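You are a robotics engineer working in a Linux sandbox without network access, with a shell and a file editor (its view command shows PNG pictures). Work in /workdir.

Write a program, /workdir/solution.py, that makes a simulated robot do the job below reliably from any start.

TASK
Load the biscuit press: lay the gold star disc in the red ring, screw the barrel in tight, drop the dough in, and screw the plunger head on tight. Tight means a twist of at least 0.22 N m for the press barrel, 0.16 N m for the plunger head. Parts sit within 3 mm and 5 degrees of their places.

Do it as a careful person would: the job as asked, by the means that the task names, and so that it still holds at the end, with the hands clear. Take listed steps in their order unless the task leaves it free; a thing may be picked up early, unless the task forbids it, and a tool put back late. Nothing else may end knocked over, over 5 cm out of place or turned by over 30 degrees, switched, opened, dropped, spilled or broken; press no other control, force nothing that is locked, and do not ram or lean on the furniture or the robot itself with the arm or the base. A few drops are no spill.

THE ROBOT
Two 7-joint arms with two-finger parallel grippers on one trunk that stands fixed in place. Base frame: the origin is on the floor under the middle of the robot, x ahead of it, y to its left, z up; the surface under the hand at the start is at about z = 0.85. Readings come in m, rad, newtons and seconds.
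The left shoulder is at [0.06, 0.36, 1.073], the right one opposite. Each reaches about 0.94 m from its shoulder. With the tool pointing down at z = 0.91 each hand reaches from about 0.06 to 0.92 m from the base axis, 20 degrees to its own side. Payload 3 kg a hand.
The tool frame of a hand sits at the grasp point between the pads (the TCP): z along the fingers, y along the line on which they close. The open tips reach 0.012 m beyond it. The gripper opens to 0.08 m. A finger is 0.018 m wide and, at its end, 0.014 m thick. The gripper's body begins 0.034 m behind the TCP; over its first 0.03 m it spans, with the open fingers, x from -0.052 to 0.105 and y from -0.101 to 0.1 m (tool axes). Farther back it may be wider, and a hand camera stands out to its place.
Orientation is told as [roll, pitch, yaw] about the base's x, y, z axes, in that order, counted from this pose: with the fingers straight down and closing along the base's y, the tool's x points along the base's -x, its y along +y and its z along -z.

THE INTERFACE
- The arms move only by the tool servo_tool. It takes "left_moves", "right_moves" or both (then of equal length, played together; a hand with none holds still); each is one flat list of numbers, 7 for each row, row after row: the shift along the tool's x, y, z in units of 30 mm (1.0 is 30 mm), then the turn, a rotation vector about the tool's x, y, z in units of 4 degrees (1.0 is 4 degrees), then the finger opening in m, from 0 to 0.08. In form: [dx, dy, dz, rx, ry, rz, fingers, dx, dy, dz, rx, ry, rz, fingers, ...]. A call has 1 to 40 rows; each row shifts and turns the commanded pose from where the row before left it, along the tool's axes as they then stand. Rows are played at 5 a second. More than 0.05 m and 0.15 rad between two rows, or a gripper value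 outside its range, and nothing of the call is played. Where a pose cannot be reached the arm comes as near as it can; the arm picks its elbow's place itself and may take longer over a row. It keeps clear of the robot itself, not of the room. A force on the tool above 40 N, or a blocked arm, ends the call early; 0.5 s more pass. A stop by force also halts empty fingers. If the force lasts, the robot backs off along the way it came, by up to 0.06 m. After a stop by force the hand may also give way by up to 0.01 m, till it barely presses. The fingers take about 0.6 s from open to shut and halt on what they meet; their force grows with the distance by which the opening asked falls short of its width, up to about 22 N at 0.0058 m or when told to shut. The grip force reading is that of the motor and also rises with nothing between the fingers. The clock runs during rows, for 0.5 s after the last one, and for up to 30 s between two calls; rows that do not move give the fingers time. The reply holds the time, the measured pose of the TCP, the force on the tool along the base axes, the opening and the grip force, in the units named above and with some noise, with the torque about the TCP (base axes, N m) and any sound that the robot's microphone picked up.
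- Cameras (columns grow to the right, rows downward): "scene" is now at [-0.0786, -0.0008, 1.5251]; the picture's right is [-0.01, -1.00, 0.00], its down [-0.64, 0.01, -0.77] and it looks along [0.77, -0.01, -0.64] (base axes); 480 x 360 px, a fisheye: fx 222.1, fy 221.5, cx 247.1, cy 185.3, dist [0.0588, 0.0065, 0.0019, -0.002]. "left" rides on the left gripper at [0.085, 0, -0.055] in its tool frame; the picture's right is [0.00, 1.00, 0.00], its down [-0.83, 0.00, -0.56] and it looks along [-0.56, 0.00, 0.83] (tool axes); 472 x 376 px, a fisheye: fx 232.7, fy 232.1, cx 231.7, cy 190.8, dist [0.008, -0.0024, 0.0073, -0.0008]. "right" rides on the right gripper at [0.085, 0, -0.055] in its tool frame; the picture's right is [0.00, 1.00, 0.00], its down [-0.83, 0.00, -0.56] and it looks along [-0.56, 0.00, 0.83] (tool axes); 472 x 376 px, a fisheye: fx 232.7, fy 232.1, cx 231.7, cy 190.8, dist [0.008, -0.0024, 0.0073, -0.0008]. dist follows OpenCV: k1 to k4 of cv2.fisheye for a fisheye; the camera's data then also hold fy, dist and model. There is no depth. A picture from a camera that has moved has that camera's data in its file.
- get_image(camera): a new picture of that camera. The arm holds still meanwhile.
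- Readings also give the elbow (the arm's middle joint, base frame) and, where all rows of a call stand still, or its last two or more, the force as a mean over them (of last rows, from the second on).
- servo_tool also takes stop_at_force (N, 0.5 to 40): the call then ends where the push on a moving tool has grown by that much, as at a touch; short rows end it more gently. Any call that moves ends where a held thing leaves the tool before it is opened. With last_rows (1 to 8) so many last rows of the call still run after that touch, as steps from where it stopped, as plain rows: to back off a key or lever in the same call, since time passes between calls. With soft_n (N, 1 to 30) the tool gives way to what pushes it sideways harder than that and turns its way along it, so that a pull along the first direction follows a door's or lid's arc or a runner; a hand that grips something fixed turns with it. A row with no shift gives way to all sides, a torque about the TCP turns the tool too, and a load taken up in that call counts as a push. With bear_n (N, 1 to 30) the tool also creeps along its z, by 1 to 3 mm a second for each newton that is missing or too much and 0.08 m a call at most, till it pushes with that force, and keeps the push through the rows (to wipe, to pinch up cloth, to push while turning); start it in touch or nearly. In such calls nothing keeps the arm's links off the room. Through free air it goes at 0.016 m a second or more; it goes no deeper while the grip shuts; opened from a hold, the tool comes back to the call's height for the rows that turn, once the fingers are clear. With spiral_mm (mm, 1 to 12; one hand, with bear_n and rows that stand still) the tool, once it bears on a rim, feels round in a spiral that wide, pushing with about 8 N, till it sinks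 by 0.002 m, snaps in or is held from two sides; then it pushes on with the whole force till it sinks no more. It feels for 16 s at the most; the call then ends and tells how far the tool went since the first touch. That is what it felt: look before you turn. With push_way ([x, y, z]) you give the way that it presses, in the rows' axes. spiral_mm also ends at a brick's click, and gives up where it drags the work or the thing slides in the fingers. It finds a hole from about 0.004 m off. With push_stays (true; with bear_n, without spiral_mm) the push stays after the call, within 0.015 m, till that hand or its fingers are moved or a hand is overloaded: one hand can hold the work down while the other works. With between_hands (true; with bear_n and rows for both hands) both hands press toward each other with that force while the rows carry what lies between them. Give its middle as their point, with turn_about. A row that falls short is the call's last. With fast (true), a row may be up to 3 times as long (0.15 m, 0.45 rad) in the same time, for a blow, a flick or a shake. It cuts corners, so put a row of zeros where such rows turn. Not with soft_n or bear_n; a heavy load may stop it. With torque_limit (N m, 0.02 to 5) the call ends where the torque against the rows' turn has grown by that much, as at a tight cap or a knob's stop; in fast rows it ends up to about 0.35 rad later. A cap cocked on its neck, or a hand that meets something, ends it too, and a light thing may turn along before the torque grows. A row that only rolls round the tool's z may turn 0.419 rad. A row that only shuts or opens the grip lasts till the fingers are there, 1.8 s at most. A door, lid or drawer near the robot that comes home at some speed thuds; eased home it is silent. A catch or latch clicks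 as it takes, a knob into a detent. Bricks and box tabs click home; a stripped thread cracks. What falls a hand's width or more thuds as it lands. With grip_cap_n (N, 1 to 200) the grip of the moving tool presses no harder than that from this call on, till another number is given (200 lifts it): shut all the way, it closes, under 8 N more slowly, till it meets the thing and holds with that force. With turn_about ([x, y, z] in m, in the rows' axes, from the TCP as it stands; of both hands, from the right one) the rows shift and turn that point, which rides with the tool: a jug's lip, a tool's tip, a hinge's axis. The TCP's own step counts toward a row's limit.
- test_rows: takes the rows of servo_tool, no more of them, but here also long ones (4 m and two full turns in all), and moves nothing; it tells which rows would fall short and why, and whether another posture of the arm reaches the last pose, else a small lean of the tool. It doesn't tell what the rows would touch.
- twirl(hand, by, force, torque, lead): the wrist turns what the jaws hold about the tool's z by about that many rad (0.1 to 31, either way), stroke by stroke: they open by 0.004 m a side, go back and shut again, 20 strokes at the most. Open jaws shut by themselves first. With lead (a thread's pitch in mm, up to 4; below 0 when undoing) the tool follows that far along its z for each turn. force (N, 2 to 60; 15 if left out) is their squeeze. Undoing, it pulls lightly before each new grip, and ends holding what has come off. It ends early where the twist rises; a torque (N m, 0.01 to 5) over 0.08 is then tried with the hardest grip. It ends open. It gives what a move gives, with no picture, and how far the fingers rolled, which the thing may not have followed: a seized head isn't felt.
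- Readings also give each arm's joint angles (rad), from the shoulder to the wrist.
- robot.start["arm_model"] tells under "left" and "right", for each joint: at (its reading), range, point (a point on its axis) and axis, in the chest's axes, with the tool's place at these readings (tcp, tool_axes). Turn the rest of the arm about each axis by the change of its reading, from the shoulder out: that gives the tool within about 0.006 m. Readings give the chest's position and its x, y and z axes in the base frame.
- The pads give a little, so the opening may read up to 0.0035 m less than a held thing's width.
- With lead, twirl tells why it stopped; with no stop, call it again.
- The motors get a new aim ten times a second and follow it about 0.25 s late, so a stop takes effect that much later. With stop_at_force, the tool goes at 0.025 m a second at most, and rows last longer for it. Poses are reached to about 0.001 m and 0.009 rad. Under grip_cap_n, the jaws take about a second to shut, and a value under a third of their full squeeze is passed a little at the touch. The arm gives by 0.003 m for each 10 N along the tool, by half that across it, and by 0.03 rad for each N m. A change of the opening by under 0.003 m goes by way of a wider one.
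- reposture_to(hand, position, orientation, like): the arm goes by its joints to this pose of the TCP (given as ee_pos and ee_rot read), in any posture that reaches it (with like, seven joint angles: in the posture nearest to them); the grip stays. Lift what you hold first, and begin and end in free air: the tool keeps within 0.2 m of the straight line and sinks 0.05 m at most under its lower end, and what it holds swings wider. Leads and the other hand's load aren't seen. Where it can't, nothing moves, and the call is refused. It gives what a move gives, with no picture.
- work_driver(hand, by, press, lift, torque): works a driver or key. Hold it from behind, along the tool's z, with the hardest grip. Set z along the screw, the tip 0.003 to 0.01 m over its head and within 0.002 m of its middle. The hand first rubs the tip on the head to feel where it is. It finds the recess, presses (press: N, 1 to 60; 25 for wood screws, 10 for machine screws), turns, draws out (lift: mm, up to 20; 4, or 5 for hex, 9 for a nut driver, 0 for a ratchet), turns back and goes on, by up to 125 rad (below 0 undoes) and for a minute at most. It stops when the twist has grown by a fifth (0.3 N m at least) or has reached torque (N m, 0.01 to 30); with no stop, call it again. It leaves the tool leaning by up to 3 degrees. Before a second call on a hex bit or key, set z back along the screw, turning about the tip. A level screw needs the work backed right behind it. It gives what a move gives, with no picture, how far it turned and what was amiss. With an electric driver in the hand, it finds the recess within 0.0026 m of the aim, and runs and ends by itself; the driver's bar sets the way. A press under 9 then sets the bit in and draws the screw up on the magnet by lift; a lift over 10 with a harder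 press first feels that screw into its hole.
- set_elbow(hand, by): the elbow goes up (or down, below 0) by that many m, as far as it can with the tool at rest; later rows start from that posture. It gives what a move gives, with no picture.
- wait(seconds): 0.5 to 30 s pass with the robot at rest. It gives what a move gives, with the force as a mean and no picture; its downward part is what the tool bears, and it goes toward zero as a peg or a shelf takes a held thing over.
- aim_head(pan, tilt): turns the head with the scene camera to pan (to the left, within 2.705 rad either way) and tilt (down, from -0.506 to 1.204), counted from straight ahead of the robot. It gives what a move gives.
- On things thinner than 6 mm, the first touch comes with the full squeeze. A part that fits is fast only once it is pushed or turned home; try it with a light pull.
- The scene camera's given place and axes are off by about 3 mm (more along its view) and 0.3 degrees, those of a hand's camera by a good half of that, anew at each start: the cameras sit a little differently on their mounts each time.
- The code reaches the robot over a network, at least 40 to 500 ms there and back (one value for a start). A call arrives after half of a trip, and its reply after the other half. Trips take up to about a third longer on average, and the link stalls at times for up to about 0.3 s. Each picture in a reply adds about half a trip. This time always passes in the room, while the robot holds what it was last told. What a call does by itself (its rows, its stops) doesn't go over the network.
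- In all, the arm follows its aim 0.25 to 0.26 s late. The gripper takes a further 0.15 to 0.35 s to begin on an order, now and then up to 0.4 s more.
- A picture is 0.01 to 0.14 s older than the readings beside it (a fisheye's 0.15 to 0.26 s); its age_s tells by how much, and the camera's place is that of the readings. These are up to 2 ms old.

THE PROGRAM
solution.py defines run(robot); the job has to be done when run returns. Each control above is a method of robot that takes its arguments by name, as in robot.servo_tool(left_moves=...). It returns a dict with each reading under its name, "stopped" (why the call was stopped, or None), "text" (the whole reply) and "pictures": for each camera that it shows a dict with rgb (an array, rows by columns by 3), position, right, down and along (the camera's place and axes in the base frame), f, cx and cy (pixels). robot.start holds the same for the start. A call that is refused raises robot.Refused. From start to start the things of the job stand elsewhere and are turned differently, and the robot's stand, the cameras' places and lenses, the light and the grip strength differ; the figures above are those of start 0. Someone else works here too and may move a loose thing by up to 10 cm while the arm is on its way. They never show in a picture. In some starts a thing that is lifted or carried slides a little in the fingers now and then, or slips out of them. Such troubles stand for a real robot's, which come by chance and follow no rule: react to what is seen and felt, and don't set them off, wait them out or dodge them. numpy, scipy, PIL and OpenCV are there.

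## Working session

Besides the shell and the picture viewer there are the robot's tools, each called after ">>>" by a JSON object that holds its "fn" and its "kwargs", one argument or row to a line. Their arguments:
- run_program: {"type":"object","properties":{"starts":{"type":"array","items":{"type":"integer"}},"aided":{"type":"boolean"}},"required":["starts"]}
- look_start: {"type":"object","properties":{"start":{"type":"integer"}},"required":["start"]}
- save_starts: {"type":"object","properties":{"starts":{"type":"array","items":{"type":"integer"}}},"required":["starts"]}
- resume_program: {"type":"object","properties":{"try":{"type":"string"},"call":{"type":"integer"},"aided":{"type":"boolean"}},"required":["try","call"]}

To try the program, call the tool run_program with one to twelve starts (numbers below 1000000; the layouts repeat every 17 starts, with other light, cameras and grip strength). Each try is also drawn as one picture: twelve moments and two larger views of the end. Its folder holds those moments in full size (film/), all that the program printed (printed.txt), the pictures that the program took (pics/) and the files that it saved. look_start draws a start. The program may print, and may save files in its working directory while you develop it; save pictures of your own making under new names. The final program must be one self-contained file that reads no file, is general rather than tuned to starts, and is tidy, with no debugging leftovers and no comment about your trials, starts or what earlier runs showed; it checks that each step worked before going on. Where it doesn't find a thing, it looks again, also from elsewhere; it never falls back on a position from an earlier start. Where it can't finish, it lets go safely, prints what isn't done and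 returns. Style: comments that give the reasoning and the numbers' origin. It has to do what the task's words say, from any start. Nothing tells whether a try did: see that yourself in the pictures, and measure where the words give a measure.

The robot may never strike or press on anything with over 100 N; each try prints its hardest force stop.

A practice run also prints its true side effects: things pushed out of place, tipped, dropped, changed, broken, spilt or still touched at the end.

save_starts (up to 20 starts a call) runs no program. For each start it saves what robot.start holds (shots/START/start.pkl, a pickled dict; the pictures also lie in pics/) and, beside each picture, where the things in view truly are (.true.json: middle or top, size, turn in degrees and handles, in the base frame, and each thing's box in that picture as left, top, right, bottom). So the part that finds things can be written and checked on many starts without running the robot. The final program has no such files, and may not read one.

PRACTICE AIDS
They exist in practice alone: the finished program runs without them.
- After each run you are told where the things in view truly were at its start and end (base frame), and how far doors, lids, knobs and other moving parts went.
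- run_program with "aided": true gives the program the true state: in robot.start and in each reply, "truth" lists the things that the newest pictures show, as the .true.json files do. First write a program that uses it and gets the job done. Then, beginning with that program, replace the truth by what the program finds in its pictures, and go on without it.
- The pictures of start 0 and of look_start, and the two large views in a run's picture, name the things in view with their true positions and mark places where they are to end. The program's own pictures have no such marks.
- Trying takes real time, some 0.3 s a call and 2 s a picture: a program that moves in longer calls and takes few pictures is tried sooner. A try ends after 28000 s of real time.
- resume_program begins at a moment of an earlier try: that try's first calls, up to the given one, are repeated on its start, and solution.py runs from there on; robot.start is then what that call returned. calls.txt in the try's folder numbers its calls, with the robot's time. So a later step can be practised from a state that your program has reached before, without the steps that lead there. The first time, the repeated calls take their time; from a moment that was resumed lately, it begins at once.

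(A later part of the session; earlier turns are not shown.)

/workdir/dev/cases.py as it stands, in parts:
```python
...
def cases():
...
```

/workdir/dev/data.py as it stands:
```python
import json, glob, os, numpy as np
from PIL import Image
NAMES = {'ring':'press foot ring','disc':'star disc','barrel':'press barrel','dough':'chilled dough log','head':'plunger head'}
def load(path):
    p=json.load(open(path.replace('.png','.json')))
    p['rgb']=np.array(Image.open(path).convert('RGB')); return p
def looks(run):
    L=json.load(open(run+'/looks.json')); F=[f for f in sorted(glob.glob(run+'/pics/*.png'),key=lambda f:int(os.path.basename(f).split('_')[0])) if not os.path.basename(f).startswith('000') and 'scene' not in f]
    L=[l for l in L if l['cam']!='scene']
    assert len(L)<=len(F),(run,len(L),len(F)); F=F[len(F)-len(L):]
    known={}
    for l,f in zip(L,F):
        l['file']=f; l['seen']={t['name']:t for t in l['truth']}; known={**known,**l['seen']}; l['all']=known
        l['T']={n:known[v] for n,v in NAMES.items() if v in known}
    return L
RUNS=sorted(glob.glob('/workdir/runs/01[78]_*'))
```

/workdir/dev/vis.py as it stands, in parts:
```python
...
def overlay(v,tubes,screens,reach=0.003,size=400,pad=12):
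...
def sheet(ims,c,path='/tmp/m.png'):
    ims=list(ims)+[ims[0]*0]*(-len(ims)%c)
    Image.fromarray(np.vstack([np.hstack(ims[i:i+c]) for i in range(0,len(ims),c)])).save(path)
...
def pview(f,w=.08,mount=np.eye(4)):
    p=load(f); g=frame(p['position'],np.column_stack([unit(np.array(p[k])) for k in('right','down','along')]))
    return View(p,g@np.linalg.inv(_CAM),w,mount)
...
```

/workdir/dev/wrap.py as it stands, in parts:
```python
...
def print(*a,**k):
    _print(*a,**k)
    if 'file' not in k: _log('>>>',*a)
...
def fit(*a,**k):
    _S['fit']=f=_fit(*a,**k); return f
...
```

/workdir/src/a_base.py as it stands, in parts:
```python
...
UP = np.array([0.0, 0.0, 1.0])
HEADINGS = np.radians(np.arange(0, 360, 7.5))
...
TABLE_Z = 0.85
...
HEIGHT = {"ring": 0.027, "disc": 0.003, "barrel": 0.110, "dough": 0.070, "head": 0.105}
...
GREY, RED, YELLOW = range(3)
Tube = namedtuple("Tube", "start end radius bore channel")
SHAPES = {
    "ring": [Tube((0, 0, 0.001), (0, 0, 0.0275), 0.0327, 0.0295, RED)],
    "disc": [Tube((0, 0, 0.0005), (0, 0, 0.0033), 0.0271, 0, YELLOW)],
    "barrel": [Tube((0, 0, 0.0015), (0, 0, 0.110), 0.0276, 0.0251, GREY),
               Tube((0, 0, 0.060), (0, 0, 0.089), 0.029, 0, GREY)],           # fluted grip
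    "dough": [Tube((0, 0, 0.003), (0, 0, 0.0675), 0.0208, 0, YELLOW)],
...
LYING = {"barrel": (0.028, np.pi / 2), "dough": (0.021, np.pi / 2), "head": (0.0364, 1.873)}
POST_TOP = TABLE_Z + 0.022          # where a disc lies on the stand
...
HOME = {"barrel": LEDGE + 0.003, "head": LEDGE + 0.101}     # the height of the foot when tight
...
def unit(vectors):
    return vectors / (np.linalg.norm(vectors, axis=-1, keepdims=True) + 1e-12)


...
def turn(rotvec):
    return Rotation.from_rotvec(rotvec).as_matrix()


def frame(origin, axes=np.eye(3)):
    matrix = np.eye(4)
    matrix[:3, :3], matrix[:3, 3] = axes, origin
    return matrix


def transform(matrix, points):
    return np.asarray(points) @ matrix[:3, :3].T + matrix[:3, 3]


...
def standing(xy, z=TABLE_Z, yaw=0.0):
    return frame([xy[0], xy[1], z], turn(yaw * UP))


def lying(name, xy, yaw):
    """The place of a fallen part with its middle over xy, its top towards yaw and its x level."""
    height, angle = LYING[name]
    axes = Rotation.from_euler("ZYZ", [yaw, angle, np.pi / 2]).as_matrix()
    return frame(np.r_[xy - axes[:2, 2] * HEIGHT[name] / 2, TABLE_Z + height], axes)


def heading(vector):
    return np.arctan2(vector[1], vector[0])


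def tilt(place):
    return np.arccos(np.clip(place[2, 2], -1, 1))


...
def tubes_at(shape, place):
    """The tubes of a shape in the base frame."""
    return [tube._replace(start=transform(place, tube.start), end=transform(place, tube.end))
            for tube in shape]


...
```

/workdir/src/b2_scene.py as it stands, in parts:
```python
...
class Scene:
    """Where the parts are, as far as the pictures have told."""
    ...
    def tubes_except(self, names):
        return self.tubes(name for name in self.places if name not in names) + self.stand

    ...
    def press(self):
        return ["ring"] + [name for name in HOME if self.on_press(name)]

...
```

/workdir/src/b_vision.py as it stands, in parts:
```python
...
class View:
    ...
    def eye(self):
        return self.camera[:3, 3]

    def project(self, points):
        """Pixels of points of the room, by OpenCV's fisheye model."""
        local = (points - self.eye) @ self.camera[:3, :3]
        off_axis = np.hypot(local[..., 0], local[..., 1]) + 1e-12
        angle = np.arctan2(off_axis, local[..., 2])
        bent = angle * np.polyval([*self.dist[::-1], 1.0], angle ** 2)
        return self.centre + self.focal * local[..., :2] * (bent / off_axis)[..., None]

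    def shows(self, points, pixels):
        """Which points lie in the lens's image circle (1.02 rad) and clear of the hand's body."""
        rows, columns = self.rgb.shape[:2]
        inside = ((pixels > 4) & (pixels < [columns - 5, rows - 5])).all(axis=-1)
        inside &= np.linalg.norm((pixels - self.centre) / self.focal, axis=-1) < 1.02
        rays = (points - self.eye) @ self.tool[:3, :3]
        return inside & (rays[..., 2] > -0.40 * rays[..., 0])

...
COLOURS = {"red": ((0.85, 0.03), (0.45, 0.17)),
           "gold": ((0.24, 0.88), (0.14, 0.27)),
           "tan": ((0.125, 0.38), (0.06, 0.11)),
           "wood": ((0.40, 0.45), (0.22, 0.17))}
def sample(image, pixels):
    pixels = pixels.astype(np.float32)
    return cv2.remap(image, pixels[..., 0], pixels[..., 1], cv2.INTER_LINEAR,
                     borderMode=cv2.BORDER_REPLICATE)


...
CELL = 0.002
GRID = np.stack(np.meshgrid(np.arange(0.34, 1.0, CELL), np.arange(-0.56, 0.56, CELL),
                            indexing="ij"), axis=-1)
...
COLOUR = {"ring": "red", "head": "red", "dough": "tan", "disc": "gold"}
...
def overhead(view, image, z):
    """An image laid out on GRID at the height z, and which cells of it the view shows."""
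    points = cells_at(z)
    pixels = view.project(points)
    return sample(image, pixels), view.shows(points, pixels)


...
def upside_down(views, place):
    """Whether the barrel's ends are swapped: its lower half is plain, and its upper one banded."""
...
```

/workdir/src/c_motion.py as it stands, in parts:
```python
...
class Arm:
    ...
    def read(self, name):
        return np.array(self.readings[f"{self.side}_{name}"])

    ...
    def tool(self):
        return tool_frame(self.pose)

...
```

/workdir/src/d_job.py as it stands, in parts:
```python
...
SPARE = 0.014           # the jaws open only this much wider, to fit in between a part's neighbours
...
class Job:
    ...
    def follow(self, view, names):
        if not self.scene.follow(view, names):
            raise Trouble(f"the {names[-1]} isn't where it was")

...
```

View /tmp/m.png

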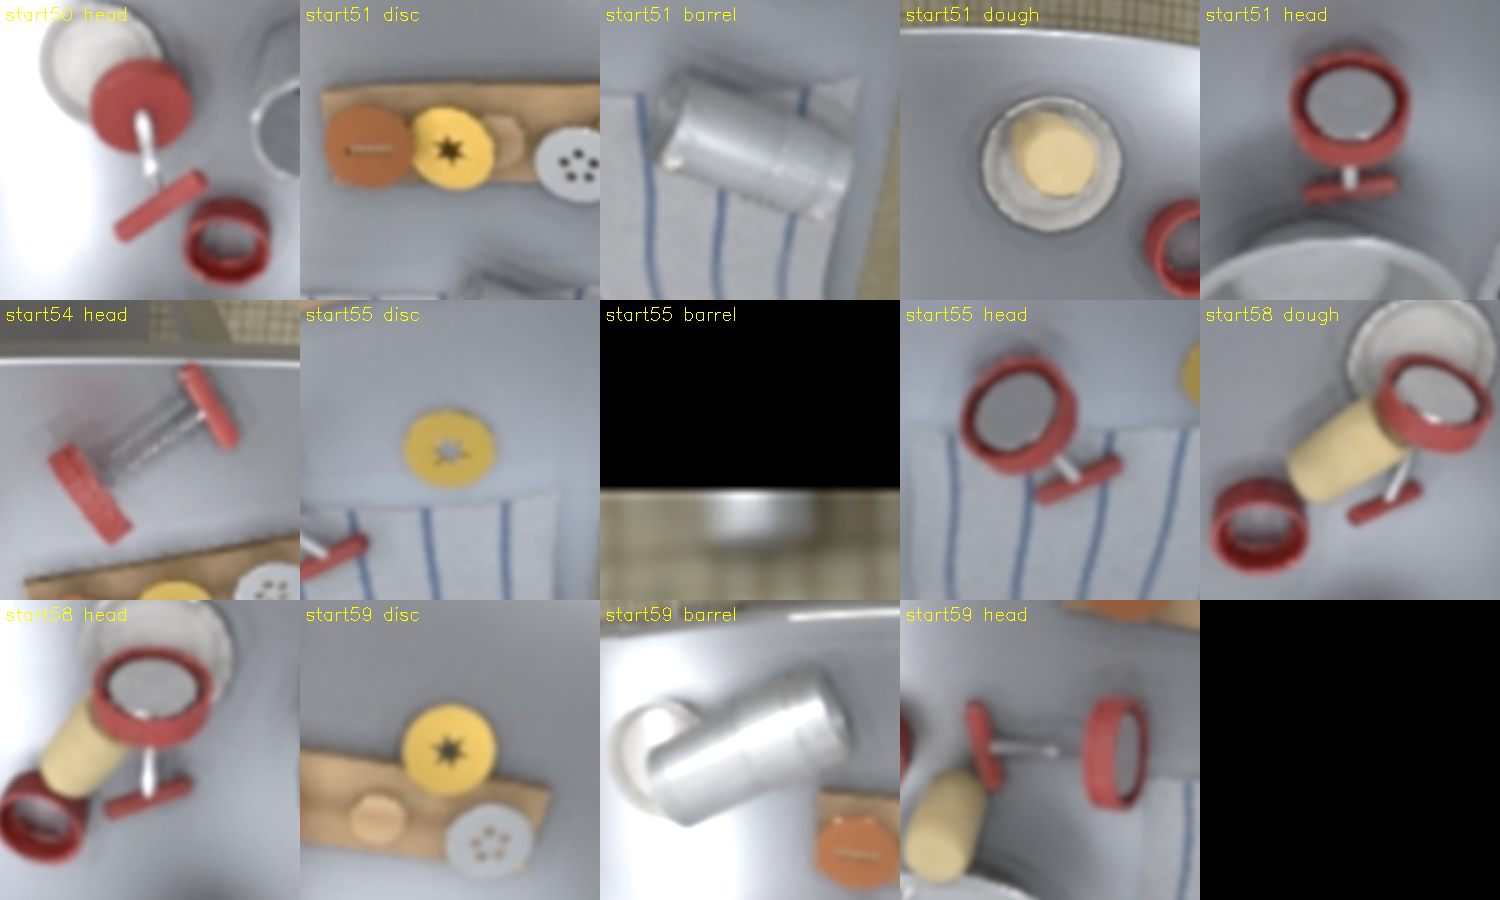

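```bash
cd /workdir/dev; cat > proto_any.py <<'E'
# Points round a tube's silhouette: the angle from its side to its far end, and the place along it.
CONTOUR = np.array([(side, along) for side in (0, np.pi) for along in (-0.8, -0.4, 0, 0.4, 0.8)]
                   + [(end * angle, end) for end in (-1, 1) for angle in (0.6, 1.25, 1.9, 2.55)])


def silhouette_scores(views, name, places):
    """For many places of a part at once, how well it stands out from what is beside it (0 to 1)."""
    total, count = np.zeros((2, len(places)))
    for view, tube in product(views, SHAPES[name][:1] + SHAPES[name][2:]):
        start, end = (places[:, None, :3] @ np.r_[point, 1] for point in tube[:2])
        axis, sight = unit(end - start), unit(view.eye - (start + end) / 2)
        side = unit(np.cross(axis, sight))
        out = np.cos(CONTOUR[:, :1]) * side + np.sin(CONTOUR[:, :1]) * np.cross(sight, side)
        points = (start + (end - start) * (1 + CONTOUR[:, 1:]) / 2
                  + tube.radius * unit(out - (out * axis).sum(-1, keepdims=True) * axis))
        inner, outer = (view.project(points + step * out) for step in STEPS[name in COLOUR])
        if name in COLOUR:
            likeness = LK(view,COLOUR[name])
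            contrast = sample(likeness, inner) * (1 - sample(likeness, outer))
        else:
            grey = view.channels[GREY]
            contrast = np.minimum(np.abs(sample(grey, inner) - sample(grey, outer)) / 0.15, 1) * sample(LK(view,'steel'), inner)
        shown = view.shows(points, outer)
        total += (contrast * shown).sum(axis=1) / len(CONTOUR) / (1+(name=='head'))
        count += shown.mean(axis=1) / (1+(name=='head'))
    return total / np.maximum(count, len(views)*0.6)
STEPS={True:(-0.004,0.006),False:(-0.003,0.003)}
COLOURS['steel']=((0,-0.02),(0.15,0.15))
def LK(view,c):
    d=view.__dict__.setdefault('lk',{})
    if c not in d: d[c]=view.likeness(c)
    return d[c]

def loose_guesses(views, name):
    """Places of a part in any posture, each with its score."""
    cells = GRID[::4, ::4].reshape(-1, 2)
    yaws = HEADINGS[::2] if name == "head" else HEADINGS[:24:1+(name!='barrel')] if name in LYING else [0]
    scores=[]; allp=[]
    for yaw in yaws:
        places = np.tile(lying(name, np.zeros(2), yaw) if name in LYING else standing((0,0),TABLE_Z+.01), (len(cells), 1, 1)); places[:, :2, 3] += cells
        scores.append(silhouette_scores(views, name, places)); allp.append(places)
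    scores=np.array(scores); idx=scores.argmax(0); top=scores.max(0); m=top.reshape(GRID[::4, ::4].shape[:2])
    pk=np.flatnonzero(m==ndimage.maximum_filter(m,size=7)); pk=pk[np.argsort(-top[pk])][:6]
    random = np.random.default_rng(0)
    for k in pk:
        places=allp[idx[k]][k][None]
        middle=frame(np.array([0,0,0.009 if name=='head' else HEIGHT[name]/2]))
        for size in (1,.7,.5,.35,.25,.15,.1):
            n=3000
            steps=np.tile(np.eye(4),(n,1,1))
            sc=size*random.uniform(0,1,(n,1))
            steps[:,:3,:3]=turn(random.normal(0,1,(n,3))*sc*([1,1,1.5] if name=='head' else [.5,.5,0]))
            steps[:,:3,3]=random.normal(0,.015,(n,3))*sc
            places=places[random.integers(len(places),size=n)]@middle@steps@np.linalg.inv(middle)
            s=silhouette_scores(views,name,places); o=np.argsort(-s)[:30]; places=places[o]
        yield s[o[0]],places[0],top[k]
E
cat > t_any.py <<'E'
from cases import *
import time
exec(open('proto_any.py').read())
half=int(sys.argv[1]); only=sys.argv[2].split(',') if len(sys.argv)>2 else None
for c,(lab,V,T) in enumerate(cases()):
    if c%2!=half: continue
    for n,t in T.items():
        if not(t[1]>3 or (n=='dough' and .887<t[0][2]<.895)) or t[0][2]<.5 or (only and n not in only): continue
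        for W in ([V[:4],V] if len(V)>4 and 0 else [V[:4]]):
            t0=time.time(); out=[]
            for s,p,s0 in loose_guesses(W,n):
                mid=transform(p,HEIGHT[n]/2*UP)
                f=fit(W,tubes_at(SHAPES[n],p),[],frame(mid),[.006,.006,.006,.1,.1,.2]); q=f.shift@p
                e=np.linalg.norm(transform(q,HEIGHT[n]/2*UP)-t[0])
                out.append('%s%.2f>%.2f*%.2f=%.2f'%('[%.0fmm %.0f] '%(e*1000,np.degrees(tilt(q))) if e<.04 else '',s0,s,f.support,s*f.support))
            print(lab,n,t[1],len(W),'%.0fs'%(time.time()-t0),' | '.join(out),flush=True)
E
(python t_any.py 0 > /tmp/o0 2>&1 &  python t_any.py 1 > /tmp/o1 2>&1; wait); cat /tmp/o0 /tmp/o1 | sort -k2,2
```

```text
119 barrel 90 4 22s [10mm 84] 0.86>0.94*0.37=0.35 | 0.68>0.76*0.25=0.19 | 0.66>0.72*0.19=0.14 | 0.65>0.71*0.24=0.17 | 0.65>0.69*0.16=0.11 | 0.63>0.68*0.23=0.16
121 barrel 110 4 21s 0.78>0.85*0.35=0.29 | 0.75>0.86*0.24=0.21 | 0.71>0.76*0.17=0.13 | 0.66>0.82*0.29=0.24 | 0.61>0.71*0.21=0.15 | 0.58>0.64*0.19=0.12
start34 barrel 90 4 23s [2mm 90] 0.84>0.88*0.67=0.59 | 0.67>0.70*0.21=0.15 | 0.67>0.74*0.22=0.17 | 0.66>0.79*0.33=0.26 | 0.66>0.87*0.25=0.22 | 0.65>0.72*0.24=0.17
start51 barrel 90 4 22s 0.65>0.75*0.24=0.18 | 0.65>0.70*0.16=0.11 | 0.65>0.78*0.20=0.16 | 0.59>0.76*0.36=0.27 | 0.59>0.66*0.29=0.19 | 0.59>0.68*0.18=0.12
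start59 barrel 99 4 22s [2mm 99] 0.77>0.83*0.55=0.46 | 0.73>0.84*0.20=0.17 | 0.69>0.78*0.23=0.18 | 0.64>0.79*0.26=0.20 | 0.64>0.68*0.22=0.15 | 0.62>0.65*0.27=0.18
start35 disc 26 4 7s [4mm 22] 0.74>0.91*0.92=0.84 | [4mm 21] 0.01>0.90*0.92=0.83 | [33mm 62] 0.01>0.28*0.17=0.05 | 0.00>0.00*0.29=0.00 | 0.00>0.00*0.22=0.00 | 0.00>0.00*0.01=0.00
start51 disc 18 4 7s [1mm 18] 0.80>0.92*0.78=0.72 | [9mm 53] 0.03>0.82*0.26=0.21 | 0.02>0.13*0.11=0.01 | [8mm 20] 0.01>0.87*0.49=0.43 | 0.00>0.01*0.13=0.00 | 0.00>0.01*0.24=0.00
start59 disc 14 4 8s [1mm 16] 0.75>0.97*1.00=0.97 | [1mm 19] 0.01>0.89*0.69=0.61 | 0.00>0.24*0.14=0.03 | 0.00>0.00*0.04=0.00 | 0.00>0.00*0.26=0.00 | [1mm 16] 0.00>0.91*1.00=0.91
start27 dough 90 4 15s [2mm 85] 0.71>0.91*0.88=0.81 | 0.12>0.14*0.18=0.03 | 0.12>0.14*0.20=0.03 | 0.11>0.13*0.17=0.02 | 0.10>0.12*0.09=0.01 | 0.09>0.14*0.11=0.01
start46 dough 90 4 14s [1mm 91] 0.67>0.93*0.97=0.90 | 0.13>0.14*0.39=0.05 | 0.12>0.13*0.21=0.03 | 0.12>0.14*0.18=0.03 | 0.11>0.14*0.30=0.04 | 0.09>0.12*0.24=0.03
start51 dough 0 4 13s [1mm 179] 0.40>0.97*0.90=0.88 | 0.25>0.33*0.30=0.10 | 0.24>0.32*0.33=0.11 | 0.22>0.26*0.18=0.05 | 0.22>0.28*0.36=0.10 | 0.21>0.29*0.28=0.08
start58 dough 75 4 16s [2mm 71] 0.48>0.69*0.77=0.53 | 0.11>0.16*0.32=0.05 | 0.10>0.17*0.10=0.02 | 0.09>0.22*0.39=0.09 | 0.08>0.11*0.01=0.00 | 0.07>0.11*0.02=0.00
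105 head 90 4 38s 0.36>0.42*0.26=0.11 | 0.36>0.42*0.23=0.09 | [2mm 92] 0.33>0.67*0.68=0.45 | [2mm 92] 0.33>0.68*0.68=0.46 | 0.30>0.44*0.27=0.12 | 0.29>0.31*0.19=0.06
start27 head 108 4 44s [3mm 107] 0.82>0.88*0.94=0.83 | [3mm 107] 0.44>0.88*0.94=0.82 | 0.33>0.42*0.34=0.14 | 0.32>0.35*0.18=0.06 | 0.32>0.36*0.26=0.09 | 0.30>0.39*0.28=0.11
start41 head 108 4 41s [2mm 107] 0.74>0.84*0.96=0.81 | 0.40>0.48*0.32=0.16 | [2mm 107] 0.38>0.84*0.96=0.81 | 0.36>0.51*0.40=0.20 | 0.36>0.38*0.33=0.13 | 0.36>0.41*0.34=0.14
start47 head 108 4 39s [2mm 107] 0.78>0.93*0.86=0.80 | 0.42>0.44*0.26=0.11 | 0.42>0.54*0.43=0.23 | 0.41>0.43*0.32=0.14 | 0.36>0.44*0.32=0.14 | 0.35>0.38*0.27=0.10
start47 head 108 4 42s [2mm 108] 0.63>0.96*0.88=0.84 | 0.43>0.46*0.32=0.15 | 0.41>0.49*0.31=0.15 | 0.41>0.45*0.38=0.17 | 0.36>0.67*0.57=0.38 | 0.35>0.40*0.32=0.13
start50 head 23 4 46s 0.40>0.43*0.39=0.17 | 0.40>0.43*0.29=0.12 | 0.32>0.43*0.33=0.14 | [6mm 32] 0.31>0.64*0.52=0.33 | 0.30>0.60*0.57=0.34 | 0.30>0.60*0.57=0.34
start51 head 108 4 39s [2mm 108] 0.72>0.91*0.94=0.86 | 0.45>0.45*0.31=0.14 | 0.42>0.55*0.47=0.26 | 0.41>0.44*0.37=0.17 | 0.40>0.44*0.43=0.19 | 0.34>0.42*0.34=0.14
start54 head 108 4 45s [1mm 108] 0.92>0.96*0.89=0.85 | 0.46>0.54*0.35=0.19 | [1mm 108] 0.41>0.95*0.88=0.84 | 0.39>0.44*0.30=0.13 | 0.36>0.42*0.35=0.15 | 0.33>0.54*0.38=0.21
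start55 head 107 4 45s [4mm 107] 0.85>0.88*0.96=0.84 | 0.45>0.56*0.50=0.28 | 0.44>0.48*0.33=0.16 | 0.40>0.44*0.39=0.17 | 0.37>0.49*0.35=0.17 | 0.37>0.62*0.54=0.33
start58 head 100 4 43s [4mm 101] 0.50>0.87*0.94=0.81 | [4mm 101] 0.39>0.86*0.93=0.81 | 0.36>0.46*0.27=0.12 | 0.34>0.37*0.34=0.12 | 0.34>0.39*0.31=0.12 | 0.33>0.41*0.15=0.06
start59 head 108 4 41s [3mm 108] 0.74>0.95*0.89=0.84 | 0.55>0.84*0.51=0.43 | 0.43>0.44*0.37=0.16 | 0.42>0.47*0.33=0.16 | [3mm 108] 0.34>0.95*0.89=0.84 | 0.33>0.56*0.35=0.20
```

```bash
cd /workdir/dev; cat > /tmp/a.py <<'E'
import sys; sys.path.insert(0,'/workdir/dev')
from cases import *
exec(open('/workdir/dev/proto_any.py').read())
ims=[]
for lab,V,T in cases():
    if lab not in ('121','start51','119'): continue
    W=V[:4]; t=T['barrel']; rng=np.random.default_rng(0)
    P=np.array([lying('barrel',t[0][:2],y) for y in HEADINGS]); middle=frame(np.array([0,0,.055])); P[:,2,3]=t[0][2]
    for size in (1,.7,.5,.35,.25,.15,.1):
        n=3000; steps=np.tile(np.eye(4),(n,1,1)); sc=size*rng.uniform(0,1,(n,1))
        steps[:,:3,:3]=turn(rng.normal(0,.3,(n,3))*sc); steps[:,:3,3]=rng.normal(0,.002,(n,3))*sc
        P=P[rng.integers(len(P),size=n)]@middle@steps@np.linalg.inv(middle); s=silhouette_scores(W,'barrel',P); o=np.argsort(-s)[:30]; P=P[o]
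    p=P[0]
    for q in (p,p@frame(.11*UP,np.diag([1,-1,-1]))):
        f=fit(W,tubes_at(SHAPES['barrel'],q),[],frame(transform(q,.055*UP)),[.006,.006,.006,.1,.1,.2]); print(lab,s[o[0]],[silhouette_scores([v],'barrel',P[:1])[0].round(2) for v in W],f.support,transform(f.shift@q,.055*UP)*1000,np.degrees(tilt(f.shift@q)),upside_down(W,f.shift@q))
    im=(np.clip(np.median([overhead(v,v.rgb,.878)[0] for v in W],0)/2,0,1)*255).astype(np.uint8).copy()
    for s,p,s0 in loose_guesses(W,'barrel'):
        e=[tuple(int(x) for x in ((transform(p,z*UP)[:2]-GRID[0,0])/CELL)[::-1]) for z in (0,.11)]; cv2.line(im,*e,(255,0,0),2); cv2.putText(im,'%.2f'%s,e[0],0,.4,(255,255,0),1); print('   ',s,transform(p,.055*UP),np.degrees(tilt(p)))
    ims.append(im)
sheet(ims,2)
E
python /tmp/a.py
```

```text
start51 0.6714449375867844 [np.float64(0.83), np.float64(0.76), np.float64(0.58), np.float64(0.51)] 0.4670174628455382 [795.13 301.41 879.57] 89.43236596280322 True
start51 0.6714449375867844 [np.float64(0.83), np.float64(0.76), np.float64(0.58), np.float64(0.51)] 0.48611629074752855 [794.26 300.44 879.36] 90.54896575386223 False
    0.7530617564916611 [0.9  0.26 0.87] 91.16292503523823
    0.6988898732445457 [ 0.51 -0.09  0.87] 111.67850352660236
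    0.7807995975017548 [ 0.89 -0.03  0.87] 66.21057400065484
    0.7601956576108932 [0.91 0.3  0.87] 86.25735755200361
    0.6621574610471725 [0.82 0.26 0.87] 93.1504959729596
    0.6833309680223465 [ 0.51 -0.03  0.86] 97.01183388157537
119 0.9676427766680717 [np.float64(0.9), np.float64(0.0), np.float64(0.98), np.float64(1.0)] 0.4869747750119924 [ 581.78 -365.84  880.03] 88.33197377950937 True
119 0.9676427766680717 [np.float64(0.9), np.float64(0.0), np.float64(0.98), np.float64(1.0)] 0.537260075494381 [ 580.68 -365.65  879.42] 90.81103798066707 False
    0.9367068260908127 [ 0.58 -0.36  0.88] 81.92507854763561
    0.7582961767911911 [ 0.87 -0.05  0.89] 117.81839579757232
    0.7186829771314348 [0.51 0.01 0.88] 54.24864648748101
    0.7108423262834549 [0.9  0.26 0.88] 94.8474118166635
    0.6867797681513955 [ 0.51 -0.06  0.88] 98.65572846754067
    0.6793706715106964 [0.82 0.26 0.88] 88.00112717668323
121 0.8945444226264954 [np.float64(0.84), np.float64(0.94), np.float64(0.88), np.float64(0.92)] 0.6001067975533783 [588.23 -45.21 897.84] 112.39227847118067 False
121 0.8945444226264954 [np.float64(0.84), np.float64(0.94), np.float64(0.88), np.float64(0.92)] 0.5279504814113009 [587.09 -45.59 897.1 ] 67.51928885864017 True
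    0.846734493970871 [ 0.59 -0.07  0.87] 105.25518282466837
    0.8607372939586639 [ 0.59 -0.1   0.88] 72.81596581215452
    0.759087935090065 [ 0.55 -0.    0.89] 99.05588737199733
    0.8150777220726013 [ 0.95 -0.12  0.89] 58.57855573120866
    0.7143147438764572 [0.88 0.21 0.87] 93.54135798969713
    0.6390000134706497 [0.93 0.2  0.88] 87.52572734337252
```

View /tmp/m.png

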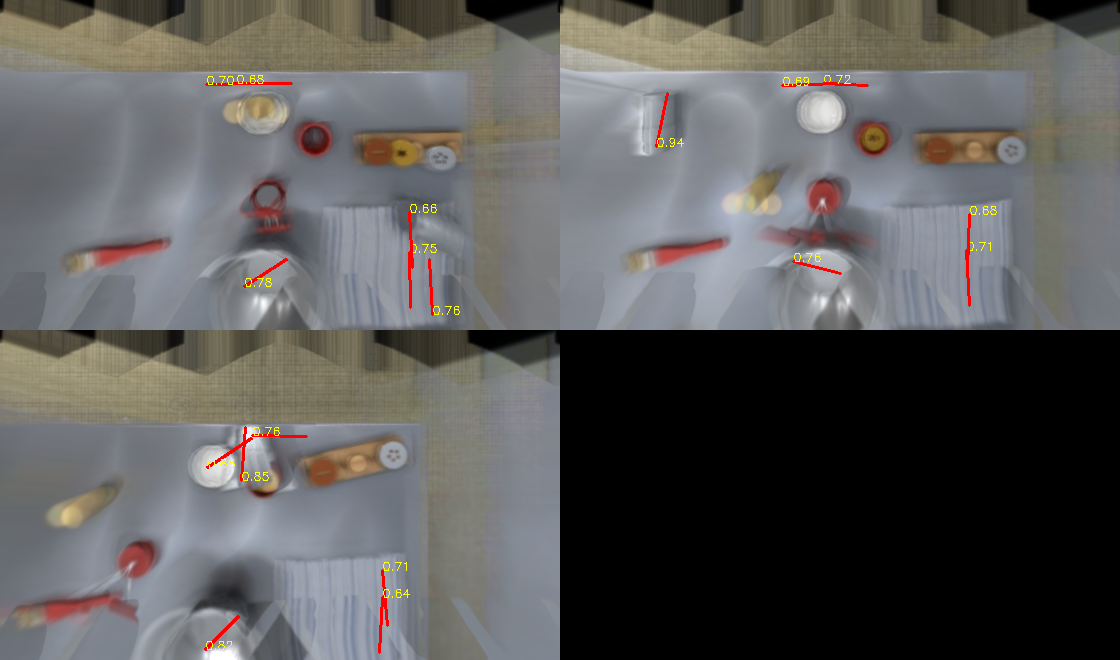

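```bash
cd /workdir/dev; cat > proto_any.py <<'E'
# Points round a tube's silhouette, five on each side and end: the angle from the side towards the
# far end, and the share of the way along the tube.
CONTOUR = np.array([[(side, along) for along in np.linspace(0.1, 0.9, 5)] for side in (0, np.pi)]
                   + [[(way * angle, way > 0) for angle in np.linspace(0.8, np.pi - 0.8, 5)] for way in (-1, 1)]).reshape(-1,2).astype(np.float32)

def silhouette_scores(views, name, places):
    """For many places of a part at once, how well it stands out from what is beside it (0 to 1)."""
    angle, along = CONTOUR[:, :1], CONTOUR[:, 1:]
    scores = []
    for tube in SHAPES[name][::2]:
        start, end = (places[:, None, :3] @ np.r_[point, 1] for point in (tube.start, tube.end))
        axis, total, count = unit(end - start), 0, 0
        for view in views:
            sight = unit(view.eye - (start + end) / 2)
            side = unit(np.cross(axis, sight))
            out = np.cos(angle) * side + np.sin(angle) * np.cross(sight, side)
            points = (start + along * (end - start) + tube.radius * unit(out - (out * axis).sum(-1, keepdims=True) * axis))
            if name in COLOUR:
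                inner, outer = (view.project(points + step * out) for step in (-0.004,0.006))
                likeness = LK(view,COLOUR[name])
                contrast = sample(likeness, inner) * (1 - sample(likeness, outer))
            else:
                inner, outer = (view.project(points + step * out) for step in (-STEP,STEP))
                grey = view.channels[GREY]
                middle, aside = (inner+outer)/2, (outer-inner)[..., ::-1]*[.5,-.5]
                rise = np.abs(sample(grey, inner) - sample(grey, outer)) - PEN*np.abs(sample(grey, middle+aside) - sample(grey, middle-aside))
                contrast = np.clip(rise / SAT, 0, 1) * sample(LK(view,'steel'), inner)
            shown = view.shows(points, outer)
            total, count = total + contrast * shown, count + shown
        edges = (total / np.maximum(count, 0.6 * len(views))).reshape(-1, 4, 5).mean(axis=2)
        scores.append((edges + 0.01).prod(axis=1) ** 0.25)
    return np.mean(scores, axis=0)
STEP,PEN,SAT=[float(os.environ.get(k,v)) for k,v in (('STEP',.003),('PEN',1),('SAT',.12))]
COLOURS['steel']=((0,-0.02),(0.15,0.15))
def LK(view,c):
    d=view.__dict__.setdefault('lk',{})
    if c not in d: d[c]=view.likeness(c)
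    return d[c]

def loose_guesses(views, name):
    """Places of a part in any posture, each with its score."""
    cells = GRID[::4, ::4].reshape(-1, 2)
    yaws = HEADINGS[::2] if name == "head" else HEADINGS[:24:1+(name!='barrel')] if name in LYING else [0]
    scores=[]; allp=[]
    for yaw in yaws:
        places = np.tile(lying(name, np.zeros(2), yaw) if name in LYING else standing((0,0),TABLE_Z+.01), (len(cells), 1, 1)); places[:, :2, 3] += cells; places[:,2,3]+=LIFT
        scores.append(silhouette_scores(views, name, places)); allp.append(places)
    scores=np.array(scores); idx=scores.argmax(0); top=scores.max(0); m=top.reshape(GRID[::4, ::4].shape[:2])
    pk=np.flatnonzero(m==ndimage.maximum_filter(m,size=7)); pk=pk[np.argsort(-top[pk])][:6]
    random = np.random.default_rng(0)
    for k in pk:
        places=allp[idx[k]][k][None]
        middle=frame(np.array([0,0,0.009 if name=='head' else HEIGHT[name]/2]))
        for size in (1,1,.7,.5,.35,.25,.15):
            n=3000
            steps=np.tile(np.eye(4),(n,1,1))
            sc=size*random.uniform(0,1,(n,1))
            steps[:,:3,:3]=turn(random.normal(0,1,(n,3))*sc*([1,1,1.5] if name=='head' else [.4,.4,0]))
            steps[:,:3,3]=random.normal(0,.02,(n,3))*sc
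            places=places[random.integers(len(places),size=n)]@middle@steps@np.linalg.inv(middle)
            s=silhouette_scores(views,name,places); o=np.argsort(-s)[:30]; places=places[o]
        yield s[o[0]],places[0],top[k]
LIFT=float(os.environ.get('LIFT',0))
E
for e in "PEN=1" "PEN=1 LIFT=.005 STEP=.004"; do echo $e; (env $e python t_any.py 0 barrel > /tmp/o0 2>&1 &  env $e python t_any.py 1 barrel > /tmp/o1 2>&1; wait); cat /tmp/o0 /tmp/o1 | sort -k2,2; done
```

```text
PEN=1
119 barrel 90 4 21s [3mm 91] 0.70>0.85*0.53=0.46 | 0.50>0.59*0.29=0.17 | 0.44>0.68*0.26=0.18 | 0.42>0.52*0.24=0.12 | 0.40>0.48*0.29=0.14 | 0.39>0.55*0.24=0.13
121 barrel 110 4 21s [4mm 52] 0.52>0.80*0.28=0.23 | 0.51>0.68*0.25=0.17 | 0.45>0.53*0.24=0.13 | 0.45>0.70*0.23=0.17 | 0.42>0.55*0.25=0.14 | 0.41>0.49*0.25=0.12
start34 barrel 90 4 22s [1mm 90] 0.62>0.77*0.68=0.52 | 0.43>0.62*0.28=0.17 | 0.42>0.61*0.21=0.13 | 0.41>0.49*0.28=0.14 | 0.41>0.45*0.21=0.09 | 0.41>0.59*0.29=0.17
start51 barrel 90 4 22s [2mm 91] 0.47>0.56*0.48=0.27 | 0.46>0.58*0.34=0.20 | 0.42>0.52*0.23=0.12 | 0.42>0.60*0.31=0.18 | 0.41>0.52*0.24=0.12 | 0.41>0.47*0.32=0.15
start59 barrel 99 4 23s [15mm 75] 0.55>0.70*0.34=0.24 | 0.48>0.60*0.19=0.11 | 0.44>0.60*0.20=0.12 | 0.44>0.51*0.28=0.14 | [2mm 99] 0.43>0.71*0.56=0.40 | 0.42>0.63*0.22=0.14
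PEN=1 LIFT=.005 STEP=.004
119 barrel 90 4 21s [3mm 91] 0.68>0.87*0.53=0.46 | 0.53>0.58*0.28=0.16 | 0.51>0.56*0.18=0.10 | 0.47>0.58*0.23=0.13 | 0.46>0.55*0.23=0.13 | 0.45>0.70*0.21=0.14
121 barrel 110 4 22s [5mm 51] 0.55>0.81*0.28=0.23 | 0.54>0.72*0.27=0.19 | 0.51>0.75*0.24=0.18 | 0.48>0.55*0.28=0.15 | 0.47>0.57*0.22=0.12 | 0.47>0.75*0.27=0.20
start34 barrel 90 4 23s [2mm 90] 0.68>0.79*0.67=0.53 | 0.50>0.64*0.31=0.20 | 0.49>0.58*0.29=0.17 | 0.49>0.63*0.24=0.15 | 0.45>0.53*0.29=0.15 | 0.45>0.65*0.27=0.18
start51 barrel 90 4 21s 0.50>0.62*0.31=0.19 | 0.50>0.63*0.33=0.21 | 0.48>0.64*0.30=0.19 | [2mm 91] 0.47>0.58*0.49=0.28 | 0.45>0.50*0.26=0.13 | 0.45>0.57*0.29=0.16
start59 barrel 99 4 20s [13mm 77] 0.62>0.73*0.32=0.24 | 0.53>0.62*0.27=0.17 | 0.49>0.64*0.27=0.17 | 0.48>0.59*0.27=0.16 | 0.46>0.51*0.21=0.11 | 0.44>0.56*0.18=0.10
```

```bash
cd /workdir/dev; cat > t_held2.py <<'E'
"no-bias scheme: errors of the held part's foot against the press at the hover (tool axes, mm), and against the standing state"
from vis import *
D=pickle.load(open('held.pkl','rb')); name=sys.argv[1]
class A: pass
np.set_printoptions(precision=2,linewidth=220)
LK={}
for d in D:
    if d['name']!=name: continue
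    d['V']=[pview(f,d['w'],d['mount']) for f in d['files']]; d['b']=pview(d['before'],d['w']+SPARE,d['mount'])
    if d['run']<'03':
        L=LK.setdefault(d['run'],looks('/workdir/runs/'+d['run'])); d['T']=[l['T'] for l in L if l['file']==d['files'][2]][0]
def go(tag):
    E=[];G=[]
    for d in D:
        if d['name']!=name: continue
        V=d['V']; sc=Scene(); z=POST_TOP if name=='disc' else TABLE_Z
        sc.places={name:standing(V[0].tool[:2,3],z,heading(V[0].tool[:,0]))}
        sc.follow(d['b'],[name]); xy=V[2].tool[:2,3]; sc.places['ring']=standing(xy); press=['ring']
        if name in('dough','head'): sc.places['barrel']=standing(xy,HOME['barrel']); press+=['barrel']
        g=np.linalg.inv(V[0].tool)@sc.places[name]
        def fh(v,g,loose=1):
            p=v.tool@g; f=fit([v],tubes_at(SHAPES[name],p),sc.tubes_except([name]),v.tool,[0.004, 0.001, 0.005*loose, 0.04*loose, 0.06*loose, 0.03 * (name == "head")]); return np.linalg.inv(v.tool)@f.shift@p
        g0=fh(V[0],g,0)
        for v in V[1:]:
            g=fh(v,g); sc.places[name]=v.tool@g; sc.follow(v,press)
        s=g@np.linalg.inv(g0); G.append(np.r_[(g-g0)[:3,3]*1000,np.degrees(Rotation.from_matrix(s[:3,:3]).as_rotvec()[:2])])
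        if 'T' in d:
            T=d['T']; e=(transform(sc.places[name],HEIGHT[name]/2*UP)-T[name]['centre'])-np.r_[sc.places[press[-1]][:2,3]-T[press[-1]]['centre'][:2],0]
            E.append(V[2].tool[:3,:3].T@e*1000)
    G=np.array(G); mad=1.48*np.median(np.abs(G-np.median(G,0)),0)
    print(name,tag,'vs standing',np.median(G,0),'+-',mad,'max',np.abs(G[:,0]).max().round(1),'| vs truth (middle) n=%d'%len(E),np.mean(E,0),'+-',np.std(E,0),flush=True)
S0=list(SHAPES[name])
for dr in eval(sys.argv[2]):
    SHAPES[name]=[S0[0]._replace(radius=S0[0].radius+dr)]+S0[1:]; go('r%+.4f'%dr)
E
(python t_held2.py head "(0,.0002,.0004)"; python t_held2.py disc "(0,-.0002,.0002)") > /tmp/o0 2>&1 & (python t_held2.py barrel "(0,.0002)"; python t_held2.py dough "(0,.0002,.0004)") > /tmp/o1 2>&1; wait; cat /tmp/o0 /tmp/o1
```

```text
head r+0.0000 vs standing [ 0.76 -0.08 -0.91  0.28  0.42] +- [0.13 0.19 0.31 0.46 0.16] max 1.1 | vs truth (middle) n=10 [ 0.45  0.48 -0.8 ] +- [0.45 0.54 0.27]
head r+0.0002 vs standing [ 0.4  -0.08 -0.24  0.22  0.54] +- [0.14 0.19 0.31 0.46 0.18] max 0.7 | vs truth (middle) n=10 [-0.08  0.45 -0.06] +- [0.45 0.54 0.3 ]
head r+0.0004 vs standing [ 0.15 -0.09  0.37  0.23  0.61] +- [0.14 0.22 0.33 0.48 0.19] max 0.4 | vs truth (middle) n=10 [-0.51  0.43  0.49] +- [0.44 0.56 0.3 ]
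disc r+0.0000 vs standing [ 0.08 -0.04  0.04 -0.35 -0.48] +- [0.49 0.18 0.42 0.71 0.67] max 0.9 | vs truth (middle) n=20 [-0.83  0.35  0.16] +- [0.55 0.41 0.49]
disc r-0.0002 vs standing [-0.13 -0.01  0.17 -0.32 -0.45] +- [0.51 0.16 0.49 0.78 0.7 ] max 0.9 | vs truth (middle) n=20 [-0.15  0.36 -0.32] +- [0.53 0.43 0.45]
disc r+0.0002 vs standing [ 0.13 -0.05 -0.09 -0.38 -0.54] +- [0.45 0.17 0.36 0.76 0.51] max 0.9 | vs truth (middle) n=20 [-1.52  0.35  0.64] +- [0.55 0.42 0.48]
barrel r+0.0000 vs standing [ 0.35 -0.04 -0.1   0.03  0.12] +- [0.61 0.28 0.46 0.2  0.13] max 3.0 | vs truth (middle) n=16 [0.23 0.07 0.04] +- [0.45 0.33 0.66]
barrel r+0.0002 vs standing [ 0.2  -0.06 -0.06  0.03  0.02] +- [0.54 0.28 0.5  0.19 0.22] max 3.5 | vs truth (middle) n=16 [0.04 0.05 0.07] +- [0.6  0.35 0.82]
dough r+0.0000 vs standing [-0.52 -0.23 -1.38  0.53 -3.07] +- [0.69 0.41 0.41 0.72 0.88] max 4.9 | vs truth (middle) n=11 [-1.42 -0.04 -1.16] +- [1.44 0.63 0.46]
dough r+0.0002 vs standing [-0.72 -0.2  -0.95  0.41 -2.64] +- [0.64 0.41 0.37 0.76 0.93] max 2.5 | vs truth (middle) n=11 [-2.05  0.04 -0.78] +- [0.78 0.45 0.31]
dough r+0.0004 vs standing [-0.81 -0.17 -0.64  0.43 -2.28] +- [0.62 0.36 0.39 0.53 1.06] max 2.7 | vs truth (middle) n=11 [-2.74  0.05 -0.43] +- [0.75 0.43 0.32]
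```

```bash
cd /workdir/dev; sed -i '/^for dr in eval/,$d' t_held2.py; cat >> t_held2.py <<'E'
for dr,z0,z1 in eval(sys.argv[2]):
    SHAPES[name]=[S0[0]._replace(radius=dr,start=(0,0,z0),end=(0,0,z1))]+S0[1:]; go('r%.4f %.4f %.4f'%(dr,z0,z1))
E
python t_held2.py dough "[(r,.003,z) for r in (.0206,.0208,.021) for z in (.066,.069)]" > /tmp/o0 2>&1 & python t_held2.py dough "[(r,z,.0675) for r in (.0206,.0208,.021) for z in (.0015,.0045)]" > /tmp/o1 2>&1; wait; cat /tmp/o0 /tmp/o1
python - <<'E'
from vis import *
D=[d for d in pickle.load(open('held.pkl','rb')) if d['name']=='dough'][2:8:2]; ims=[]
for d in D:
    v=pview(d['files'][0],d['w'],d['mount']); p=standing(v.tool[:2,3])
    f=fit([v],tubes_at(SHAPES['dough'],p),[],v.tool,[.004,.001,0,0,0,0]); ims.append(overlay(v,tubes_at(SHAPES['dough'],f.shift@p),[],size=500))
sheet(ims,3)
E
```

```text
dough r0.0206 0.0030 0.0660 vs standing [ 0.18 -0.38 -3.34  0.71 -2.66] +- [0.72 0.36 0.39 0.69 1.26] max 1.7 | vs truth (middle) n=11 [-0.36  0.04 -3.08] +- [0.78 0.44 0.34]
dough r0.0206 0.0030 0.0690 vs standing [-1.19 -0.44 -0.39  0.95 -3.97] +- [0.86 0.4  0.38 0.85 0.92] max 3.0 | vs truth (middle) n=11 [-0.46  0.02 -0.09] +- [0.78 0.41 0.37]
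dough r0.0208 0.0030 0.0660 vs standing [-0.02 -0.35 -2.93  0.6  -2.29] +- [0.53 0.28 0.43 0.59 1.23] max 2.1 | vs truth (middle) n=11 [-1.06  0.04 -2.73] +- [0.91 0.48 0.34]
dough r0.0208 0.0030 0.0690 vs standing [-1.51 -0.26 -0.01  0.44 -4.19] +- [0.96 0.49 0.41 0.78 1.07] max 5.5 | vs truth (middle) n=11 [-1.4  -0.05  0.34] +- [1.25 0.6  0.41]
dough r0.0210 0.0030 0.0660 vs standing [-0.38 -0.14 -2.54  0.36 -1.98] +- [0.85 0.33 0.39 0.55 1.32] max 2.0 | vs truth (middle) n=11 [-1.87  0.04 -2.32] +- [0.71 0.46 0.32]
dough r0.0210 0.0030 0.0690 vs standing [-1.62 -0.28  0.42  0.42 -3.56] +- [0.64 0.45 0.41 0.74 0.76] max 3.5 | vs truth (middle) n=11 [-2.03  0.02  0.72] +- [0.81 0.45 0.32]
dough r0.0206 0.0015 0.0675 vs standing [ 0.05 -0.37 -1.84  0.81 -3.98] +- [0.74 0.33 0.41 0.99 0.84] max 1.6 | vs truth (middle) n=11 [-0.41  0.03 -1.56] +- [0.69 0.4  0.37]
dough r0.0206 0.0045 0.0675 vs standing [-0.57 -0.33 -1.87  0.72 -2.58] +- [0.57 0.35 0.37 0.7  1.01] max 2.1 | vs truth (middle) n=11 [-0.4   0.02 -1.59] +- [0.74 0.43 0.35]
dough r0.0208 0.0015 0.0675 vs standing [-0.19 -0.27 -1.48  0.48 -3.66] +- [0.82 0.37 0.38 0.79 1.02] max 2.3 | vs truth (middle) n=11 [-1.24  0.01 -1.15] +- [0.84 0.47 0.32]
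dough r0.0208 0.0045 0.0675 vs standing [-0.79 -0.22 -1.46  0.51 -2.4 ] +- [0.64 0.43 0.38 0.78 1.27] max 2.4 | vs truth (middle) n=11 [-1.08  0.04 -1.25] +- [0.74 0.43 0.33]
dough r0.0210 0.0015 0.0675 vs standing [-0.52 -0.15 -1.08  0.4  -3.57] +- [0.62 0.34 0.4  0.57 1.06] max 2.0 | vs truth (middle) n=11 [-2.    0.03 -0.76] +- [0.79 0.47 0.34]
dough r0.0210 0.0045 0.0675 vs standing [-0.94 -0.19 -1.03  0.39 -2.27] +- [0.93 0.35 0.39 0.61 1.13] max 2.8 | vs truth (middle) n=11 [-1.87  0.05 -0.85] +- [0.71 0.44 0.3 ]
```

View /tmp/m.png

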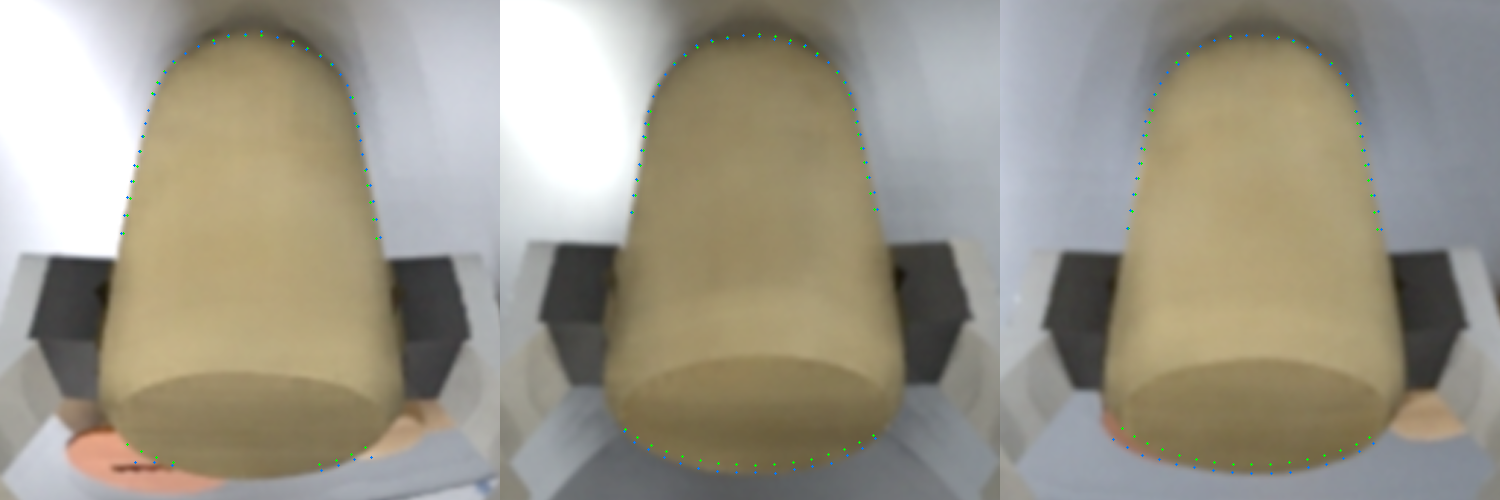

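```bash
cd /workdir/dev; sed -i '/^for dr,z0,z1 in eval/,$d' t_held2.py; cat >> t_held2.py <<'E'
for r,c,rc in eval(sys.argv[2]):
    SHAPES[name]=[Tube((0,0,c),(0,0,.07-c),r,0,YELLOW),Tube((0,0,0),(0,0,.07),rc,0,YELLOW)]; go('r%.4f c%.4f core%.4f'%(r,c,rc))
E
python t_held2.py dough "[(.0206,c,rc) for c in (.004,.006) for rc in (.017,.018,.019)]" > /tmp/o0 2>&1 & python t_held2.py dough "[(.0208,c,rc) for c in (.004,.006) for rc in (.017,.018,.019)]" > /tmp/o1 2>&1; wait; cat /tmp/o0 /tmp/o1
```

```text
dough r0.0206 c0.0040 core0.0170 vs standing [ 2.2  -0.03 -2.06  0.34 -0.88] +- [2.07 0.44 0.48 0.58 1.59] max 4.8 | vs truth (middle) n=11 [ 0.74  0.05 -1.97] +- [0.99 0.45 0.37]
dough r0.0206 c0.0040 core0.0180 vs standing [ 0.72 -0.24 -1.31  0.49 -2.73] +- [1.11 0.49 0.26 0.69 1.76] max 2.4 | vs truth (middle) n=11 [ 0.51  0.06 -1.14] +- [0.67 0.39 0.3 ]
dough r0.0206 c0.0040 core0.0190 vs standing [-1.97 -0.06 -0.65  0.26 -5.27] +- [1.22 0.43 0.28 0.84 1.27] max 3.6 | vs truth (middle) n=11 [ 0.09  0.06 -0.43] +- [0.59 0.32 0.28]
dough r0.0206 c0.0060 core0.0170 vs standing [ 1.61 -0.08 -2.02  0.08  0.15] +- [1.91 0.55 0.52 0.79 0.95] max 4.1 | vs truth (middle) n=11 [ 1.16  0.13 -1.97] +- [1.22 0.49 0.4 ]
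dough r0.0206 c0.0060 core0.0180 vs standing [ 0.38 -0.15 -1.34  0.38 -2.06] +- [1.19 0.49 0.34 0.63 1.28] max 2.0 | vs truth (middle) n=11 [ 1.06  0.15 -1.24] +- [0.81 0.38 0.35]
dough r0.0206 c0.0060 core0.0190 vs standing [-2.59 -0.15 -0.66  0.2  -5.96] +- [1.54 0.58 0.26 0.91 1.89] max 5.9 | vs truth (middle) n=11 [ 0.06  0.08 -0.43] +- [0.52 0.37 0.27]
dough r0.0208 c0.0040 core0.0170 vs standing [ 1.72 -0.13 -1.75  0.41 -0.67] +- [1.78 0.4  0.52 0.66 1.79] max 4.4 | vs truth (middle) n=11 [-0.07  0.09 -1.6 ] +- [0.93 0.43 0.36]
dough r0.0208 c0.0040 core0.0180 vs standing [ 0.49 -0.18 -1.08  0.19 -2.63] +- [1.48 0.35 0.47 0.8  1.29] max 2.3 | vs truth (middle) n=11 [-0.06  0.07 -0.91] +- [0.72 0.42 0.34]
dough r0.0208 c0.0040 core0.0190 vs standing [-2.05 -0.07 -0.55  0.34 -5.42] +- [1.26 0.43 0.29 0.91 1.09] max 3.9 | vs truth (middle) n=11 [-0.44  0.11 -0.21] +- [0.72 0.3  0.29]
dough r0.0208 c0.0060 core0.0170 vs standing [ 1.85 -0.03 -1.73  0.07  0.65] +- [1.89 0.43 0.5  0.64 1.5 ] max 5.0 | vs truth (middle) n=11 [ 0.44  0.15 -1.67] +- [1.44 0.46 0.53]
dough r0.0208 c0.0060 core0.0180 vs standing [ 0.52 -0.06 -1.08  0.27 -1.66] +- [1.1  0.35 0.41 0.65 0.95] max 3.0 | vs truth (middle) n=11 [ 0.38  0.14 -0.94] +- [1.   0.45 0.43]
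dough r0.0208 c0.0060 core0.0190 vs standing [-2.75 -0.22 -0.62  0.35 -5.57] +- [1.41 0.56 0.33 0.89 1.67] max 5.4 | vs truth (middle) n=11 [-0.31  0.12 -0.31] +- [0.57 0.35 0.31]
```

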